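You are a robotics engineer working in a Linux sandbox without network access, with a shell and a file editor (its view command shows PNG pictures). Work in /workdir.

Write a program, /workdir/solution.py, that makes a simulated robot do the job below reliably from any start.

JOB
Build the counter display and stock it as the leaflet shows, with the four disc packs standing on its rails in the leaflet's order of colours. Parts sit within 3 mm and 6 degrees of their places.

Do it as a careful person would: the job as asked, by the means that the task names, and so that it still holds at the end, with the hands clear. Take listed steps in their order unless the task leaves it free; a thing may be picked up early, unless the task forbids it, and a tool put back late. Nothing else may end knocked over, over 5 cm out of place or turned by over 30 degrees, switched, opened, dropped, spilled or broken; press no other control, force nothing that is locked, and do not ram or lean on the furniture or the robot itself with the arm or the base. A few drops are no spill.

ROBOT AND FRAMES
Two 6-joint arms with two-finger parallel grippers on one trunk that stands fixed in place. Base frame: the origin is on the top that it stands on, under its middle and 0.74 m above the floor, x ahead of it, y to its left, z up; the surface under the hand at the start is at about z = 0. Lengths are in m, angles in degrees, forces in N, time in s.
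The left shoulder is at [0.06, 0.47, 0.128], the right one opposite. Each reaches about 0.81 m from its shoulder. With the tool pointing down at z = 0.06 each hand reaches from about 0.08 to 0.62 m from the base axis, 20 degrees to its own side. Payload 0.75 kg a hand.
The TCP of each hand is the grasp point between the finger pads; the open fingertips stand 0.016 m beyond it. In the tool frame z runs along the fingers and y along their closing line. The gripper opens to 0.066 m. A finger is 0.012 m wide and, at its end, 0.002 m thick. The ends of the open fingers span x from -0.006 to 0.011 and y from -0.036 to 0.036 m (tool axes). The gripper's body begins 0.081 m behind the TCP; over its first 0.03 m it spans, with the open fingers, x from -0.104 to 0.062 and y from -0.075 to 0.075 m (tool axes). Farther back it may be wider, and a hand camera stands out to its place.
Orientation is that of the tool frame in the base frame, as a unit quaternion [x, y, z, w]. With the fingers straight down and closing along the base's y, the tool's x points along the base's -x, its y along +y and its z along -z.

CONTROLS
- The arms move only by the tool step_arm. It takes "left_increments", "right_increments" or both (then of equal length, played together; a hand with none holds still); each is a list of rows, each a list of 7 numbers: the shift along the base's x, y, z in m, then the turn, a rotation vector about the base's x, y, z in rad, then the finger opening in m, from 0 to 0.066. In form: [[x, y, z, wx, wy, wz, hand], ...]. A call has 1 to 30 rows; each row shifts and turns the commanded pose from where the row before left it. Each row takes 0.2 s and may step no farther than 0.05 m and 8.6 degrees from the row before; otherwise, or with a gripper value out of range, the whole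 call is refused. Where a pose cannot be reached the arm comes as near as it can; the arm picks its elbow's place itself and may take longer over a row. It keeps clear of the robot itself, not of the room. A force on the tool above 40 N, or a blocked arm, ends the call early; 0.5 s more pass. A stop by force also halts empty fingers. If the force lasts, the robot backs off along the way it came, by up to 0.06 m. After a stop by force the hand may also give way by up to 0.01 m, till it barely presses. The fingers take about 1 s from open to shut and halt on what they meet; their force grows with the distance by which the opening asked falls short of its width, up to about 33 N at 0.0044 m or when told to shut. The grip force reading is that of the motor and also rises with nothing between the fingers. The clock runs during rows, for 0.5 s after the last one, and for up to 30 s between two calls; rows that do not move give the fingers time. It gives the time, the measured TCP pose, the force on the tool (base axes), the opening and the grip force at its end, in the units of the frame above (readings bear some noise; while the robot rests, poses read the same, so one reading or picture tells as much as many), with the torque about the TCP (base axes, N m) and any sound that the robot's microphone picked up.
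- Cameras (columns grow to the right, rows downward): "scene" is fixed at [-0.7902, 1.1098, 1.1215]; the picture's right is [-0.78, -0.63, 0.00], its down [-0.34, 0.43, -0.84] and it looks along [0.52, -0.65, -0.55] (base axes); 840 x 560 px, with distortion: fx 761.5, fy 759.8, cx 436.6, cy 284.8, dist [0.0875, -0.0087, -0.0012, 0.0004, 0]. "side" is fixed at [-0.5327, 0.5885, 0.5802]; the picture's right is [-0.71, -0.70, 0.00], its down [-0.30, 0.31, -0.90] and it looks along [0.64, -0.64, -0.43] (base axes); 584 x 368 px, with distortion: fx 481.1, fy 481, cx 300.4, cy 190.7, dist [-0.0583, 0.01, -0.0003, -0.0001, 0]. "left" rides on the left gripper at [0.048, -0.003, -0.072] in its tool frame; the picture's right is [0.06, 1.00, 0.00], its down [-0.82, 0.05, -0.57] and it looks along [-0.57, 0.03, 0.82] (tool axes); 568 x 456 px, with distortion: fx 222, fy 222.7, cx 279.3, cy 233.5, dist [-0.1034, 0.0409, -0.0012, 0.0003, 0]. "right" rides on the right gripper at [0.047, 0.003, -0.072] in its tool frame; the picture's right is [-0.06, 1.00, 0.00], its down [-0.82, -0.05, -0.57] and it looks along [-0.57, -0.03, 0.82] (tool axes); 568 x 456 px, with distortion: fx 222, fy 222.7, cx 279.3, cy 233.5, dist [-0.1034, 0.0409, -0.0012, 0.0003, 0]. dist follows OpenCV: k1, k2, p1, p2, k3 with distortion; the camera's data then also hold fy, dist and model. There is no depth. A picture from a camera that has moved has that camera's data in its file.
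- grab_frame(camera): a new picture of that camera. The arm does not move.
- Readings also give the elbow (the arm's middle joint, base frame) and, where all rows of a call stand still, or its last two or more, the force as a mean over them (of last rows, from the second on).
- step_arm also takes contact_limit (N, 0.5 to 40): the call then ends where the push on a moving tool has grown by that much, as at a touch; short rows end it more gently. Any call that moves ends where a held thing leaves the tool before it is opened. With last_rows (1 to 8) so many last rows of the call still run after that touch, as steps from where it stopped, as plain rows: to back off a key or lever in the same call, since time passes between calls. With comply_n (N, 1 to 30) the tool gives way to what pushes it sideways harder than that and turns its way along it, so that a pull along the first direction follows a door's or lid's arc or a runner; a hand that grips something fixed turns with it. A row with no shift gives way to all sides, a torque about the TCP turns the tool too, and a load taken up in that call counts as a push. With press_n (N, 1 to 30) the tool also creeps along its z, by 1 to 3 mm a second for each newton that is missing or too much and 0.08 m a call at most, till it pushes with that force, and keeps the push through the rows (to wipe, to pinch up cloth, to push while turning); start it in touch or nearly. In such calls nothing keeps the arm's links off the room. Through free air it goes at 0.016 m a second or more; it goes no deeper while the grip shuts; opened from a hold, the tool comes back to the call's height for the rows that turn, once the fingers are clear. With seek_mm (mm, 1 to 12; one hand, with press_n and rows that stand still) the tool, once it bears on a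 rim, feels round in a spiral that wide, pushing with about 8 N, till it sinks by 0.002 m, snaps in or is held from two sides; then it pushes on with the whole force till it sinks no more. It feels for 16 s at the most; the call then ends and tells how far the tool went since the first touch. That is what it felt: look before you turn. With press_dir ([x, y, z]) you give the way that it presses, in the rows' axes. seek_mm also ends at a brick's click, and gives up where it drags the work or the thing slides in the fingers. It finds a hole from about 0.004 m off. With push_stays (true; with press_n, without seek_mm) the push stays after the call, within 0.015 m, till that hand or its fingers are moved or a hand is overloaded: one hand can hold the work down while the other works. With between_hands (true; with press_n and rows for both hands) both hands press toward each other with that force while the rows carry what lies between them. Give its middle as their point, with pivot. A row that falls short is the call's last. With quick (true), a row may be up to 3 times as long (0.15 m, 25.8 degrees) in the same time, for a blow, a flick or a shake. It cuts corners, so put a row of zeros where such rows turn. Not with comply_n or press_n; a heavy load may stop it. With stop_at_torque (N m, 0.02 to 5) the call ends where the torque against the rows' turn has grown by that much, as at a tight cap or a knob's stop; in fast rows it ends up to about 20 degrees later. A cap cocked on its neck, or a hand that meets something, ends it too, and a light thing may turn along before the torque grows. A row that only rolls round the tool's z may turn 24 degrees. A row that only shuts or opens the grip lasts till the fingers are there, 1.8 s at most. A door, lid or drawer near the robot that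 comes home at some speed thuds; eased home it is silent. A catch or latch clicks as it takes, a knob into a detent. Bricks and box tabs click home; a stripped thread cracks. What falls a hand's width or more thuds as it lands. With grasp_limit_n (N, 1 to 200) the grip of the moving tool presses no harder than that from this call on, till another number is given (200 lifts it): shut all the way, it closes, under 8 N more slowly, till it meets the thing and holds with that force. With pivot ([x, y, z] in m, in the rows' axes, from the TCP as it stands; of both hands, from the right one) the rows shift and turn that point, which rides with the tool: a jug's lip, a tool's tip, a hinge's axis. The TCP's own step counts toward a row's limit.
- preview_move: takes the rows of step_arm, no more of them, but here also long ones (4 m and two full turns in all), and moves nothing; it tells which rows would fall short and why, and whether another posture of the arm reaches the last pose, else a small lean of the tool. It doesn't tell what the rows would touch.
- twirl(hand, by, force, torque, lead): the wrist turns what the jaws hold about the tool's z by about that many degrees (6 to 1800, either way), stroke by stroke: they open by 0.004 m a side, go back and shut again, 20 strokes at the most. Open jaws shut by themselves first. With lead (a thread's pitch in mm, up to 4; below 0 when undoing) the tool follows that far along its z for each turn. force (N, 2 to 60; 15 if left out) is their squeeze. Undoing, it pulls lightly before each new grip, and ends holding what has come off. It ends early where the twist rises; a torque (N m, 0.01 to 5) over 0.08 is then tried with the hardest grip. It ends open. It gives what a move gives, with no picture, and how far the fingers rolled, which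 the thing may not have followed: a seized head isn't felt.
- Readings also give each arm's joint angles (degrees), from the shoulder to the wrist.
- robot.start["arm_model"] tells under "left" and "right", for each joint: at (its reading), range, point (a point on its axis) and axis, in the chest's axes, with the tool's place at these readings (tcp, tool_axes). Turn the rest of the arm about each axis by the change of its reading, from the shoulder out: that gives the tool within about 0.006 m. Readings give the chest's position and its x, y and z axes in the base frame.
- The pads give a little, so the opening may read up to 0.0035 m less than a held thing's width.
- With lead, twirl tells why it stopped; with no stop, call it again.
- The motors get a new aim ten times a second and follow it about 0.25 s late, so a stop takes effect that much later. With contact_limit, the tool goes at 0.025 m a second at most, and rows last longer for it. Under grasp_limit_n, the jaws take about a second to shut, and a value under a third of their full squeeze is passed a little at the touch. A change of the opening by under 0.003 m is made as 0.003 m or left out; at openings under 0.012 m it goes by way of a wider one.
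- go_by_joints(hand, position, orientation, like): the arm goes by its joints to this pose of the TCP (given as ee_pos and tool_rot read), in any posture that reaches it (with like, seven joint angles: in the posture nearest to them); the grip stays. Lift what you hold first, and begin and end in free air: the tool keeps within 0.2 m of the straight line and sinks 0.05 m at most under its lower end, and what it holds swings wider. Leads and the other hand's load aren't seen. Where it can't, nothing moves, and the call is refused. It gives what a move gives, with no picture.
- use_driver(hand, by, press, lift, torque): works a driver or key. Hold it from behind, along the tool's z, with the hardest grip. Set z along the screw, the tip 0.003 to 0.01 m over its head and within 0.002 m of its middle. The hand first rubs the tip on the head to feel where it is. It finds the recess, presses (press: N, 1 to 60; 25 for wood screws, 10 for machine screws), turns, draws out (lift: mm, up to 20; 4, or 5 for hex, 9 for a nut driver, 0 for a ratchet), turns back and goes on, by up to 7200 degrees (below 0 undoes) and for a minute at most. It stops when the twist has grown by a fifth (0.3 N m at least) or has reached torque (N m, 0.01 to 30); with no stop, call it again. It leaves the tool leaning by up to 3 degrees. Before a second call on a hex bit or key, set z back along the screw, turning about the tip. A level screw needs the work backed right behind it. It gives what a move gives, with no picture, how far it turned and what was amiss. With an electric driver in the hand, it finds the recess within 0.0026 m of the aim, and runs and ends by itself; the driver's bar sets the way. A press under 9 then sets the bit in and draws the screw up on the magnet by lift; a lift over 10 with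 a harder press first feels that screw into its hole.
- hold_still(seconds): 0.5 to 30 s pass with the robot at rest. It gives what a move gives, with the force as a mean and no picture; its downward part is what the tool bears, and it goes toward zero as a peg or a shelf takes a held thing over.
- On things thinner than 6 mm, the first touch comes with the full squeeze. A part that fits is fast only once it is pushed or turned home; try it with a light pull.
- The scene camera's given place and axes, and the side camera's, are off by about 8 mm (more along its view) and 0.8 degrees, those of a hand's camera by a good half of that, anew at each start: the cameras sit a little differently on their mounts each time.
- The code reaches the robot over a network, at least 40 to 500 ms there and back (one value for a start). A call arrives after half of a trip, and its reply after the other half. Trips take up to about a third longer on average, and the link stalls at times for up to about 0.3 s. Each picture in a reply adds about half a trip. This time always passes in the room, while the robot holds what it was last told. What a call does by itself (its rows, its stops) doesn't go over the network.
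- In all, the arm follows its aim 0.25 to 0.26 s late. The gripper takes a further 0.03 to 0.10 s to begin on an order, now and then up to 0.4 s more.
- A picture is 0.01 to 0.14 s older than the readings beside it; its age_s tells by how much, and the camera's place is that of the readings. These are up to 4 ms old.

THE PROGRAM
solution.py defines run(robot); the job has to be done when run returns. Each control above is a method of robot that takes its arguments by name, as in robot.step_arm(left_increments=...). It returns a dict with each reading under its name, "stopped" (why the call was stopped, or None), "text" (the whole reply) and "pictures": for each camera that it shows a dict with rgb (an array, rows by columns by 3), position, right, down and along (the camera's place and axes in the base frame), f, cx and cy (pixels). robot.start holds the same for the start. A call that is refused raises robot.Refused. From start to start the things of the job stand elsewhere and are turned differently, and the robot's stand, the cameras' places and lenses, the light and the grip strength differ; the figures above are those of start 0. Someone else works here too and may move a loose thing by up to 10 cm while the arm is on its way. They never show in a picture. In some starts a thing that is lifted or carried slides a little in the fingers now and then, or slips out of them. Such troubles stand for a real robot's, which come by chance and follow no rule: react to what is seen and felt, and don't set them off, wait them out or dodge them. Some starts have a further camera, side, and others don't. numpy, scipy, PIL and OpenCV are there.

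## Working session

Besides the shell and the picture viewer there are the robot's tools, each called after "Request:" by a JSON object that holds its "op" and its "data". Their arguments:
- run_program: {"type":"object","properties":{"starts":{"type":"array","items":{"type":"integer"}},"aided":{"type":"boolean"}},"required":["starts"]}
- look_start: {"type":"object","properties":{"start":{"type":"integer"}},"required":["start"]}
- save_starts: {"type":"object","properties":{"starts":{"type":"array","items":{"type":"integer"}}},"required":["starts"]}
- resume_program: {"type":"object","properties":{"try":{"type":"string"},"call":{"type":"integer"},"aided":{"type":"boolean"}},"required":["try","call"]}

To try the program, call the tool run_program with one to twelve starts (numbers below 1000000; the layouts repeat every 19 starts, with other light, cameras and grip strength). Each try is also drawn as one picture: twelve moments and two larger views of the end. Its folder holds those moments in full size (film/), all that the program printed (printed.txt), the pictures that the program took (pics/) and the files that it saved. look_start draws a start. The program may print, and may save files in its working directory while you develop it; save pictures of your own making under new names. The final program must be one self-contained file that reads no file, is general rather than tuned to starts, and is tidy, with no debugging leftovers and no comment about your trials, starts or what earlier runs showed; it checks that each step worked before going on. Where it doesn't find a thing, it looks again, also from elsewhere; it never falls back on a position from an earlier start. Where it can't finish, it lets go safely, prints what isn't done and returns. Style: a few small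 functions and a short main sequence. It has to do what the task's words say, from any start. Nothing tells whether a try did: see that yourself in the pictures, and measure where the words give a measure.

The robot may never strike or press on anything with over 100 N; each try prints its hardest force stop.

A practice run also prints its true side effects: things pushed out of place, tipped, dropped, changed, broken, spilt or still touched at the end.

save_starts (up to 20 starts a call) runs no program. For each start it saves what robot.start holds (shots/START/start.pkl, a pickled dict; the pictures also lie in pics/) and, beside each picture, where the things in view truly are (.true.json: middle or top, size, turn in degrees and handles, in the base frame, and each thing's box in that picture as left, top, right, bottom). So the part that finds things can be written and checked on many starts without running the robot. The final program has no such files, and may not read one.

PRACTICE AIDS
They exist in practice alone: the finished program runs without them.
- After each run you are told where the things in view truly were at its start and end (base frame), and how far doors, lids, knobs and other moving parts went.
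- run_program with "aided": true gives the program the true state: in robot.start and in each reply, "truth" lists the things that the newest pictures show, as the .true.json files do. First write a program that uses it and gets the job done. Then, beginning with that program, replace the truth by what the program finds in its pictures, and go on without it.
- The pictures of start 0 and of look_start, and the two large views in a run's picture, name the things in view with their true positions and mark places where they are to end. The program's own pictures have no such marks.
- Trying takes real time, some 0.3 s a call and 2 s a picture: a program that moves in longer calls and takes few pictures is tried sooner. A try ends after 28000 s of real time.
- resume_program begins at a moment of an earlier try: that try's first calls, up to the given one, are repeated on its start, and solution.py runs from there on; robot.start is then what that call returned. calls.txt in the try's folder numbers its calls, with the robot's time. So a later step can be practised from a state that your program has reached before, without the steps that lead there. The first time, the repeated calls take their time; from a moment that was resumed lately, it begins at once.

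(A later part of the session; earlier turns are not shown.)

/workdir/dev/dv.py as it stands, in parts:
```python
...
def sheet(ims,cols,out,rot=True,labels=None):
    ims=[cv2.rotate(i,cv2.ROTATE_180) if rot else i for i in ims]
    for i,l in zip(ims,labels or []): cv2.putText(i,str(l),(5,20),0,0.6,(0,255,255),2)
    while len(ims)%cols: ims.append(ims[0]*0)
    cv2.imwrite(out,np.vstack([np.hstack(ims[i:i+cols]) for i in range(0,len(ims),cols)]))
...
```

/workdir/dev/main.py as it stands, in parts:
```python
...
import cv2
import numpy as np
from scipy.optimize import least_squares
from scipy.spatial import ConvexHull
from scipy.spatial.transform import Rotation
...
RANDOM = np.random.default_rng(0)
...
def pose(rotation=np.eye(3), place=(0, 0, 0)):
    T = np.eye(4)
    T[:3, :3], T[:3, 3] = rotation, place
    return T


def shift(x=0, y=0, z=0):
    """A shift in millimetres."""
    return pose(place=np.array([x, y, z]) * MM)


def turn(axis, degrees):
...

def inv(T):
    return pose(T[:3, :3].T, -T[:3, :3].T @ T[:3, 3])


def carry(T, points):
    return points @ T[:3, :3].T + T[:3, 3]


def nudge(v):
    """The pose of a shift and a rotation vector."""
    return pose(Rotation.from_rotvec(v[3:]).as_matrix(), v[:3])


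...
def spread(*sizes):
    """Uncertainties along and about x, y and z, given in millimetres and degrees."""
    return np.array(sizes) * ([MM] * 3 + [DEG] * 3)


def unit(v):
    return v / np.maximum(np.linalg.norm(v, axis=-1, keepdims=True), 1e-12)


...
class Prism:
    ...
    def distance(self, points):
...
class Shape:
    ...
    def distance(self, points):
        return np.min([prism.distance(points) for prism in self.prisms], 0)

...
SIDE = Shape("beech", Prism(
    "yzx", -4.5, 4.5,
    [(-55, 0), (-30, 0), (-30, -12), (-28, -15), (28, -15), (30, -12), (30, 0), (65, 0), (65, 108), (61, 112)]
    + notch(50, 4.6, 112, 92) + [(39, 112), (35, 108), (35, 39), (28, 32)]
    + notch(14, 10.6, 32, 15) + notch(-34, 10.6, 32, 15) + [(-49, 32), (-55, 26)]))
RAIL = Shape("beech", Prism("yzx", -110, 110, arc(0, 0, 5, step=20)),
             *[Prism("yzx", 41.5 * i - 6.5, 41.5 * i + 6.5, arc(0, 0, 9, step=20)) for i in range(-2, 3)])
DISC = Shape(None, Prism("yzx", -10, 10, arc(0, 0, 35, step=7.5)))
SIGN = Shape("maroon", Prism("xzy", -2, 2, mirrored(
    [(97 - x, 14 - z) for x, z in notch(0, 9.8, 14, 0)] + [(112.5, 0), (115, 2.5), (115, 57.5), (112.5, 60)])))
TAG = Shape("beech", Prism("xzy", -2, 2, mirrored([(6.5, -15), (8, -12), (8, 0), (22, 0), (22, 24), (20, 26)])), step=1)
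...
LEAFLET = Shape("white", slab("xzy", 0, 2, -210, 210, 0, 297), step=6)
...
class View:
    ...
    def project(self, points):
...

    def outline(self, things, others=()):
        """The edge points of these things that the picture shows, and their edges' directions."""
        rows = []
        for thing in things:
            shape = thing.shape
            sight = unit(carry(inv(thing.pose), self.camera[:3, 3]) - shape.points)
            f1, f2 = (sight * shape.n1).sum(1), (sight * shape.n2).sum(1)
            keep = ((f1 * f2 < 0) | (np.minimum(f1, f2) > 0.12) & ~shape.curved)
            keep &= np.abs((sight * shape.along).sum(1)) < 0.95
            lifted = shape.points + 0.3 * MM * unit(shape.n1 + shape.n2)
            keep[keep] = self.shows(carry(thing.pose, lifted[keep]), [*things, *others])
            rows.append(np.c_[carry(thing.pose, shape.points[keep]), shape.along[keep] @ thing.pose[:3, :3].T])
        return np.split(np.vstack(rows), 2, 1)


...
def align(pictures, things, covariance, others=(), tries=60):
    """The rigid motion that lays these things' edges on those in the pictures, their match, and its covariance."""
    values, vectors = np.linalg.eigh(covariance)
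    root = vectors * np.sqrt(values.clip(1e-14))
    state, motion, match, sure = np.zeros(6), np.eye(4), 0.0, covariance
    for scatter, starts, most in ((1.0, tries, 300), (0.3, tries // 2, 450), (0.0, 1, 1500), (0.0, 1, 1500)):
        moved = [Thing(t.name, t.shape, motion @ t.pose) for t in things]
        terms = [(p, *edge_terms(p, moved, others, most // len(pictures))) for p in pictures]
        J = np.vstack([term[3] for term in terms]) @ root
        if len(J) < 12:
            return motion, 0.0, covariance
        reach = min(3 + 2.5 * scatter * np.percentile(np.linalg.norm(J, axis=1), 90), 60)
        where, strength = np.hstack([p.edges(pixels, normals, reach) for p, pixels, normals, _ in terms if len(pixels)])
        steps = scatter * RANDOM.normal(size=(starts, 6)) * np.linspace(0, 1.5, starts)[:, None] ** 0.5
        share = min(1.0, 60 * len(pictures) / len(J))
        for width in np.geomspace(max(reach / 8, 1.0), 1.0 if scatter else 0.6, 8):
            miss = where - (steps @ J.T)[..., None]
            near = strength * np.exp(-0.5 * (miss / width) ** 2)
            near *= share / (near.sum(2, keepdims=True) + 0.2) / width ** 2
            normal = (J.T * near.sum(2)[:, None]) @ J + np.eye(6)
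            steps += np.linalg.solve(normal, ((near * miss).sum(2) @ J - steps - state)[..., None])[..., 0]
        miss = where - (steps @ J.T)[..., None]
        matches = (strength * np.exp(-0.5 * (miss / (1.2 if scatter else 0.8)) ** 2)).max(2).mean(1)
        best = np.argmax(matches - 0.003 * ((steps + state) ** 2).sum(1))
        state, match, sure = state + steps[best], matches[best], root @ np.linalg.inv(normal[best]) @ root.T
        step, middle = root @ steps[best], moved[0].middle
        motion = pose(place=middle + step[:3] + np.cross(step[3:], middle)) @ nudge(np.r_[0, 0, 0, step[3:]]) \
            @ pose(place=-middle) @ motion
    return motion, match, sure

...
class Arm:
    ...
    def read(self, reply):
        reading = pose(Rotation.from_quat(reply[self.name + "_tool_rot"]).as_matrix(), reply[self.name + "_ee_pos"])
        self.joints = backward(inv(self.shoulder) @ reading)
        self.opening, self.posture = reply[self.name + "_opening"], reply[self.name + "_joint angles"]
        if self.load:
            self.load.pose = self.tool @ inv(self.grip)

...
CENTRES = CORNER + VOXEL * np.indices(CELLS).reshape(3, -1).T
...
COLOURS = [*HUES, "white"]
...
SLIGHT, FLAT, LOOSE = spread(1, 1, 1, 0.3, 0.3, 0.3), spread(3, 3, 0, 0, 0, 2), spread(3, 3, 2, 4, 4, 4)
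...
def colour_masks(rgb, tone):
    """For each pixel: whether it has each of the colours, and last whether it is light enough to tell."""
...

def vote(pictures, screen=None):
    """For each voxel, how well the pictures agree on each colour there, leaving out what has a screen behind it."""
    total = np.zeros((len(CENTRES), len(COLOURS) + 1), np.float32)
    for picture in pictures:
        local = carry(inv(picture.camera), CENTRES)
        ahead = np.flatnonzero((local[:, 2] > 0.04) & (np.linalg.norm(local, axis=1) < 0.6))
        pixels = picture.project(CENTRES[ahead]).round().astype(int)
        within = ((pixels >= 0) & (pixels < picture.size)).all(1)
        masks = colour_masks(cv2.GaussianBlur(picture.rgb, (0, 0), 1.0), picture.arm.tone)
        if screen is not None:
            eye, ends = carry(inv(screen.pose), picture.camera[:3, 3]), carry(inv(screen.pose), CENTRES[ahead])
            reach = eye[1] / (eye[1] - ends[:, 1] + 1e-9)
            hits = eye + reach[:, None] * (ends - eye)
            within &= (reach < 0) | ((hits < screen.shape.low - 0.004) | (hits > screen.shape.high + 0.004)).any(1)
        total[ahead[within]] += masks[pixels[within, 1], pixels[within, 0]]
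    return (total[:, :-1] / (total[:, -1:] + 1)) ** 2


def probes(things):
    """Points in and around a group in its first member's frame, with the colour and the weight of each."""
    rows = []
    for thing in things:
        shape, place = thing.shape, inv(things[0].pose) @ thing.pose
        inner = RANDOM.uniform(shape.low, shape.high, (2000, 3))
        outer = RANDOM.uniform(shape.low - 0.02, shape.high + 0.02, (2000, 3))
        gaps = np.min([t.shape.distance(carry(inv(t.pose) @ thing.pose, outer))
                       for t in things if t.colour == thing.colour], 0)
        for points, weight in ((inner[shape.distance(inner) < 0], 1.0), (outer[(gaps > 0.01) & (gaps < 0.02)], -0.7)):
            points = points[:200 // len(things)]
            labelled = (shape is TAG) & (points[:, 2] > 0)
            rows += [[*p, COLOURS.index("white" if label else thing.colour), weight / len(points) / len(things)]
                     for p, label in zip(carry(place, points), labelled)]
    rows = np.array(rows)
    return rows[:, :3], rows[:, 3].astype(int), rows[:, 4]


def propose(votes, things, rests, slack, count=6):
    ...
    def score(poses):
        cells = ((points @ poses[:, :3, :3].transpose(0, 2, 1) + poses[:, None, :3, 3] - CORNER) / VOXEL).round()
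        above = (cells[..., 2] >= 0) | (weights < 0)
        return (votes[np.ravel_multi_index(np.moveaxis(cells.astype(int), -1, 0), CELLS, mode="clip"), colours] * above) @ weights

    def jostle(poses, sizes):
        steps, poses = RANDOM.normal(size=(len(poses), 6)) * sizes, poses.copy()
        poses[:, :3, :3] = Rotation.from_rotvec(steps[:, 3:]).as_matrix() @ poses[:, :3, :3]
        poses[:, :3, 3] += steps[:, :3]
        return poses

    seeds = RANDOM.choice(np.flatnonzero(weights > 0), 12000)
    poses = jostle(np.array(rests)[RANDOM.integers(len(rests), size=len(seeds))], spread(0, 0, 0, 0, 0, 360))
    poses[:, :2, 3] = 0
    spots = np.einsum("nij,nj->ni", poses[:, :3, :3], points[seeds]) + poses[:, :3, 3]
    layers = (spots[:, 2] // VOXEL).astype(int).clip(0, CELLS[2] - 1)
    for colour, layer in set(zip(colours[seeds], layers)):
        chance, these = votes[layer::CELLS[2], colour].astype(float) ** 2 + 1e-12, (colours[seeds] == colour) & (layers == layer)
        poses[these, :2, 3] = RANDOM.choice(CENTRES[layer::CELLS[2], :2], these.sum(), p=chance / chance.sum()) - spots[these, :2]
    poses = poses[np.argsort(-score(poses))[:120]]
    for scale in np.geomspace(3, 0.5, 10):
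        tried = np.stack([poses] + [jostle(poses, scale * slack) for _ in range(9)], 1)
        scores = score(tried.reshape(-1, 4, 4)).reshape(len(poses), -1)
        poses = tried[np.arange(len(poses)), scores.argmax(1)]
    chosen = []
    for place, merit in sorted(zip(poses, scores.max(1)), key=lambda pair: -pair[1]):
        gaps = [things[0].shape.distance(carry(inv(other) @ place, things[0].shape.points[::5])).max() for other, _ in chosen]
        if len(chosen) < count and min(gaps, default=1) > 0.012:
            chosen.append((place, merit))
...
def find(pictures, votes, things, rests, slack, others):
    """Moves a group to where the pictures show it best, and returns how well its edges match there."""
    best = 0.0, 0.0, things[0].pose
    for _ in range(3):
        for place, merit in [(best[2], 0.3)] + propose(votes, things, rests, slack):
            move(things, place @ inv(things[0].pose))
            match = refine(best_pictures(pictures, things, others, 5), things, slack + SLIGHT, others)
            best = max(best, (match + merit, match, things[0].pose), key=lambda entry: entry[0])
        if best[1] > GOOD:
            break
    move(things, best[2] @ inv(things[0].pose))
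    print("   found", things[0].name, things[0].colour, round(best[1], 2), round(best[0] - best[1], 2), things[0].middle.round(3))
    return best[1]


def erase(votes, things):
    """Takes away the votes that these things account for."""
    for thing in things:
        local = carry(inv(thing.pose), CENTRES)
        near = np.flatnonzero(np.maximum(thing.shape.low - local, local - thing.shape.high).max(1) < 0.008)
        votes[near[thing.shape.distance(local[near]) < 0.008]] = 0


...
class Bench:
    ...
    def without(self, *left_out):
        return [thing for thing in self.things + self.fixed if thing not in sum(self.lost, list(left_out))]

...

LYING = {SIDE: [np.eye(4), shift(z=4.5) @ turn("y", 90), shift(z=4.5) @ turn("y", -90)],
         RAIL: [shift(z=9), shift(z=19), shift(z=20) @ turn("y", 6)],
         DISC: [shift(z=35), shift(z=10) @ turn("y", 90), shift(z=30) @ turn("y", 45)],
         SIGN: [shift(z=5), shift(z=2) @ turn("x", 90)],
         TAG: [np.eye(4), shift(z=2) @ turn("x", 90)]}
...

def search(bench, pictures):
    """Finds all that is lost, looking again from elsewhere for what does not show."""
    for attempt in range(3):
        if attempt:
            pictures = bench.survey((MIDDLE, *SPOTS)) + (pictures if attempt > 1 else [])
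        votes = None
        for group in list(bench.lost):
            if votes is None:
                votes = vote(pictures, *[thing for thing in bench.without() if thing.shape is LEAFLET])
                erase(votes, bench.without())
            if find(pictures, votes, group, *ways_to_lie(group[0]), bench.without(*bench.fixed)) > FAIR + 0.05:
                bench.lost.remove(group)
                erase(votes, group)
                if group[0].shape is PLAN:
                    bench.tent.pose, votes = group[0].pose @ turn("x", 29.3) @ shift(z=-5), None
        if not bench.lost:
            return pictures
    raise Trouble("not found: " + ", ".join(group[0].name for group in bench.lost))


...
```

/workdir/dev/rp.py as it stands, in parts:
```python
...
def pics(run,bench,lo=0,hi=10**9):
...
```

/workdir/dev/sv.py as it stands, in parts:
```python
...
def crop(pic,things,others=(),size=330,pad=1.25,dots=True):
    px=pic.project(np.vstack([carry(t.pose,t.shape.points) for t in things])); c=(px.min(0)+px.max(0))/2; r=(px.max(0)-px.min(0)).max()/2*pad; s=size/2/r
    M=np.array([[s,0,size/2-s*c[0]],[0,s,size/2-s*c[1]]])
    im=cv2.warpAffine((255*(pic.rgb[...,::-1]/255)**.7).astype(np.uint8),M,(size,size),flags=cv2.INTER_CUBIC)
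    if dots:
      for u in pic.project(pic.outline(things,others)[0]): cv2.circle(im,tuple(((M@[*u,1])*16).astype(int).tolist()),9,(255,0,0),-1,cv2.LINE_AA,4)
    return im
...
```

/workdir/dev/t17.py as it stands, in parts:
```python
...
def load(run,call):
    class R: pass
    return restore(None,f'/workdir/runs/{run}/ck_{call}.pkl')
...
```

View /workdir/v/a.png

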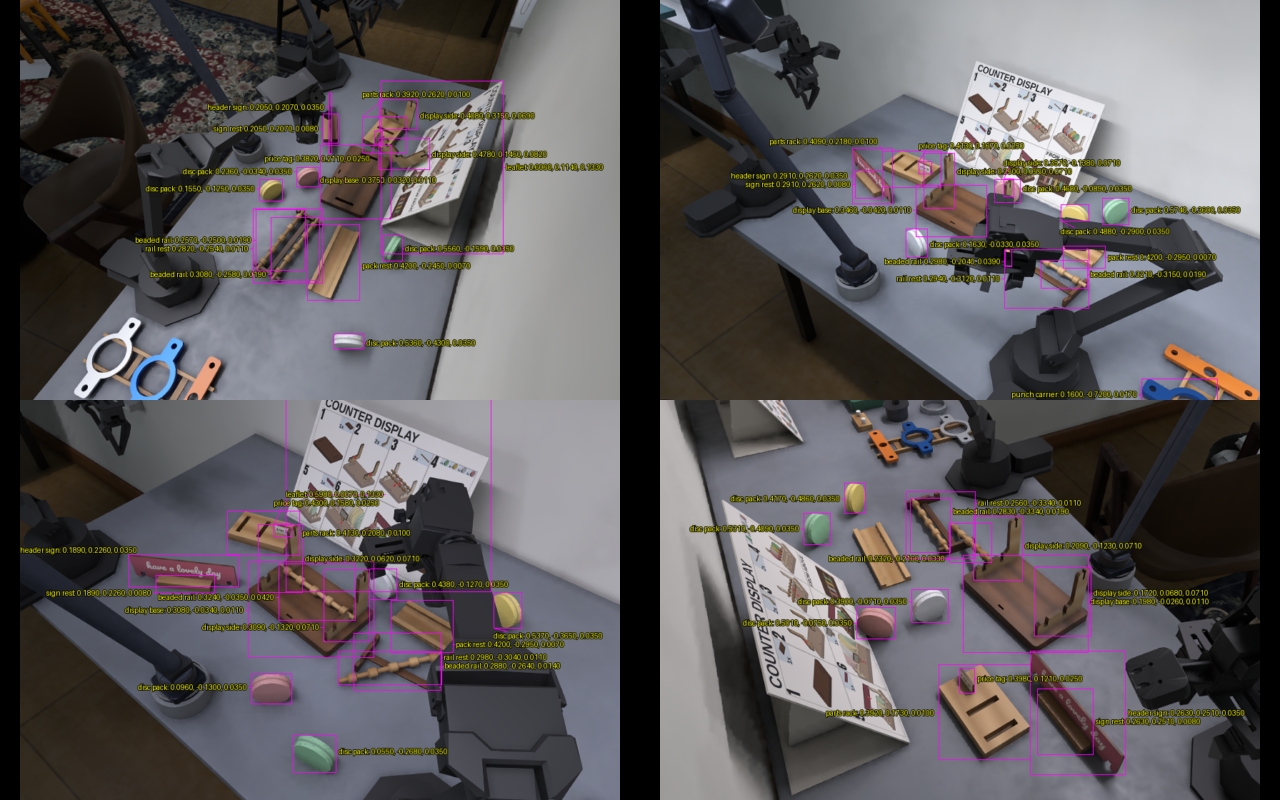

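```bash
cd /workdir
python - <<'E'
p='src/a_geom.py'; s=open(p).read()
s=s.replace('''def inv(T):
    return pose(T[:3, :3].T, -T[:3, :3].T @ T[:3, 3])


''','')
s=s.replace("import numpy as np\n","import numpy as np\nfrom numpy.linalg import inv, norm\n")
open(p,'w').write(s)
import glob
for p in glob.glob('src/*.py'):
    s=open(p).read(); s=s.replace('np.linalg.inv(','inv(').replace('np.linalg.norm(','norm('); open(p,'w').write(s)

p='src/g_find.py'; s=open(p).read()
old=s[s.index("def vote("):s.index("def probes(")]
new='''def vote(pictures, known=()):
    """For each voxel, how well the pictures agree on each colour there; what known things explain counts little."""
    total = np.zeros((2, len(CENTRES), len(COLOURS)), np.float32)
    for picture in pictures:
        masks = colour_masks(cv2.GaussianBlur(picture.rgb, (0, 0), 1.0), picture.arm.tone)
        weights = np.repeat(masks[..., -1:], len(COLOURS), 2).astype(np.float32)
        for thing in known:
            colours = slice(None) if thing.shape is LEAFLET else COLOURS.index(thing.colour)
            covered = picture.silhouette(thing)
            weights[covered, colours] = np.minimum(weights[covered, colours], 1 / len(pictures))
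        local = carry(inv(picture.camera), CENTRES)
        ahead = np.flatnonzero((local[:, 2] > 0.04) & (norm(local, axis=1) < 0.6))
        pixels = picture.project(CENTRES[ahead]).round().astype(int)
        within = ((pixels >= 0) & (pixels < picture.size)).all(1)
        total[:, ahead[within]] += np.stack([masks[..., :-1] * weights, weights])[:, pixels[within, 1], pixels[within, 0]]
    return (total[0] / (total[1] + 1)) ** 2


'''
s=s.replace(old,new)
s=s.replace("RANDOM.choice(np.flatnonzero(weights > 0), 12000)","RANDOM.choice(np.flatnonzero(weights > 0), 12000 + 40 * len(rests))")
s=s.replace('''    poses = poses[np.argsort(-score(poses))[:120]]
    for scale in np.geomspace(3, 0.5, 10):''','''    poses = poses[np.argsort(-np.hstack([score(part) for part in np.array_split(poses, 20)]))[:len(poses) // 100]]
    for scale in np.geomspace(4, 0.5, 14):''')
s=s.replace('''            best = max(best, (match + merit''','''            if distance(carry(things[0].pose, things[0].shape.points), others) > -0.004:
                best = max(best, (match + merit''')
open(p,'w').write(s)

p='src/c_vision.py'; s=open(p).read()
s=s.replace('''    def outline(self, things''','''    def silhouette(self, thing):
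        points = carry(thing.pose, thing.shape.points)
        points, covered = points[carry(inv(self.camera), points)[:, 2] > 0.01], np.zeros(self.size[::-1], np.uint8)
        if len(points):
            cv2.fillConvexPoly(covered, cv2.convexHull(self.project(points).round().astype(np.int32)), 1)
        return cv2.dilate(covered, np.ones((5, 5))) > 0

    def outline(self, things''')
open(p,'w').write(s)

p='src/i_bench.py'; s=open(p).read()
old=s[s.index("LYING = {"):s.index("def search(")]
new='''LYING = {SIDE: [turn("y", angle) for angle in (0, 90, -90)], RAIL: [np.eye(4)], DISC: [np.eye(4), turn("y", 90)],
         SIGN: [np.eye(4), turn("x", 90)], TAG: [np.eye(4), turn("x", 90)]}


def ways_to_lie(thing):
    """The heights and leans at which a thing may have come to rest, and how loosely these are meant."""
    if thing.shape not in LYING:
        return [thing.pose], FLAT
    ways = []
    for way, lean, floor, _ in itertools.product(LYING[thing.shape], (0, 10, 25), (0, 0, 0.02), range(40)):
        way = nudge(spread(0, 0, 0, lean, lean, 0) * RANDOM.normal(size=6)) @ way
        ways.append(pose(place=(0, 0, floor - carry(way, thing.shape.points)[:, 2].min())) @ way)
    return ways, LOOSE


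'''
s=s.replace(old,new)
s=s.replace("votes = vote(pictures, *[thing for thing in bench.without() if thing.shape is LEAFLET])","votes = vote(pictures, bench.without(*bench.fixed))")
open(p,'w').write(s)
E
sh dev/build.sh; grep -n "inv\b" dev/main.py | head -3; cat > dev/t27.py <<'E'
from rp import *
from t17 import load
import sys
CASES={'53':('030_start53',92,(0.478,0.145,0.082)),'54':('030_start54',207,(0.298,-0.204,0.039)),'55':('030_start55',196,(0.297,-0.2,0.033)),'55b':('030_start55',315,(0.288,-0.264,0.014)),'56':('030_start56',233,(0.232,-0.216,0.033)),
 '54s':('030_start54',90,(0.354,0.274,0.082)),'55s':('030_start55',91,(0.398,0.161,0.087)),'56s':('030_start56',90,(0.291,0.043,0.005)),'46':('028_start46',495,(0.277,0.268,0.002)),'51':('027_start51',230,(0.289,-0.322,0.027))}
for key in sys.argv[1:]:
    run,call,true=CASES[key]
    bench,thing=load(run,call); part=thing or [a.load for a in bench.arms if a.load][0]
    for a in bench.arms: a.load=None
    P=pics(run,bench,call)[:10]; part.carrier=None; bench.lost=[[part]]; t=time.time()
    votes=vote(P,bench.without(*bench.fixed)); erase(votes,bench.without())
    print(key,true)
    for k in range(2):
        part.pose=shift(z=-500)@part.pose
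        find(P,votes,[part],*ways_to_lie(part),bench.without(*bench.fixed))
    print('  ',round(time.time()-t),'s',flush=True)
    sv.sheet([sv.crop(p,[part],bench.without(*bench.fixed),260) for p in P],10,f'/workdir/v/f_{key}.png')
E
cd dev; (python t27.py 53 54 55 55b 56 > /tmp/a.txt 2>&1 &) ; python t27.py 54s 55s 56s 46 51 > /tmp/b.txt 2>&1; sleep 45; cat /tmp/a.txt /tmp/b.txt
```

```text
10:from numpy.linalg import inv, norm
264:        p = carry(inv(self.camera), points)
282:            back = inv(thing.pose)
53 (0.478, 0.145, 0.082)
   found side beech 0.34 0.46 [0.474 0.132 0.071]
   found side beech 0.32 0.51 [0.465 0.137 0.082]
   51 s
54 (0.298, -0.204, 0.039)
   found rail beech 0.74 0.61 [ 0.295 -0.203  0.039]
   found rail beech 0.71 0.61 [ 0.295 -0.203  0.039]
   21 s
55 (0.297, -0.2, 0.033)
   found rail beech 0.62 0.6 [ 0.298 -0.2    0.031]
   found rail beech 0.66 0.58 [ 0.298 -0.2    0.031]
   46 s
55b (0.288, -0.264, 0.014)
   found rail beech 0.6 0.68 [ 0.284 -0.263  0.015]
   found rail beech 0.61 0.67 [ 0.284 -0.263  0.015]
   47 s
56 (0.232, -0.216, 0.033)
   found rail beech 0.69 0.64 [ 0.235 -0.216  0.034]
   found rail beech 0.69 0.63 [ 0.235 -0.216  0.034]
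   16 s
54s (0.354, 0.274, 0.082)
   found side beech 0.84 0.42 [0.354 0.274 0.082]
   found side beech 0.84 0.37 [0.354 0.274 0.083]
   21 s
/workdir/dev/sv.py:30: RuntimeWarning: divide by zero encountered in scalar divide
  px=pic.project(np.vstack([carry(t.pose,t.shape.points) for t in things])); c=(px.min(0)+px.max(0))/2; r=(px.max(0)-px.min(0)).max()/2*pad; s=size/2/r
55s (0.398, 0.161, 0.087)
   found side beech 0.12 0.37 [0.359 0.57  0.049]
   found side beech 0.13 0.35 [0.346 0.541 0.104]
   45 s
56s (0.291, 0.043, 0.005)
   found side beech 0.15 0.3 [ 0.369  0.101 -0.302]
   found side beech 0.13 0.3 [ 0.369  0.101 -0.802]
   44 s
46 (0.277, 0.268, 0.002)
   found tag beech 0.75 0.55 [0.279 0.266 0.001]
   found tag beech 0.75 0.54 [0.279 0.266 0.001]
   14 s
51 (0.289, -0.322, 0.027)
   found rail beech 0.69 0.39 [ 0.289 -0.322  0.027]
   found rail beech 0.67 0.39 [ 0.289 -0.322  0.027]
   19 s
```

```bash
cd /workdir && wc -l src/*.py && cat solution.py && ls dev
```

```text
  173 src/a_geom.py
   52 src/b_parts.py
  160 src/c_vision.py
   55 src/d_kin.py
  193 src/e_arm.py
   46 src/f_calib.py
  165 src/g_find.py
  175 src/h_plan.py
  204 src/i_bench.py
  194 src/j_handle.py
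  205 src/k_job.py
 1622 total
import sys; sys.path.insert(0,'/workdir/dev')
from runner import *
def run(robot):
    droppy({0,2,4,6,8,9},int(robot.start['left_ee_pos'][0]*1e4)); whole(robot,limit=9)
__pycache__
build.sh
dv.py
fake.py
geo.py
jl.py
main.py
maps.py
mont.py
ov.py
plot.py
rec.py
rect.py
rp.py
runner.py
rv.py
sv.py
t1.py
t10.py
t11.py
t12.py
t13.py
t14.py
t15.py
t16.py
t17.py
t2.py
t20.py
t21.py
t22.py
t23.py
t24.py
t25.py
t26.py
t27.py
t3.py
t4.py
t5.py
t6.py
t7.py
t8.py
t9.py
tri.py
up.py
x_tag.py
xlib.py
xp.py
zoom.py
```

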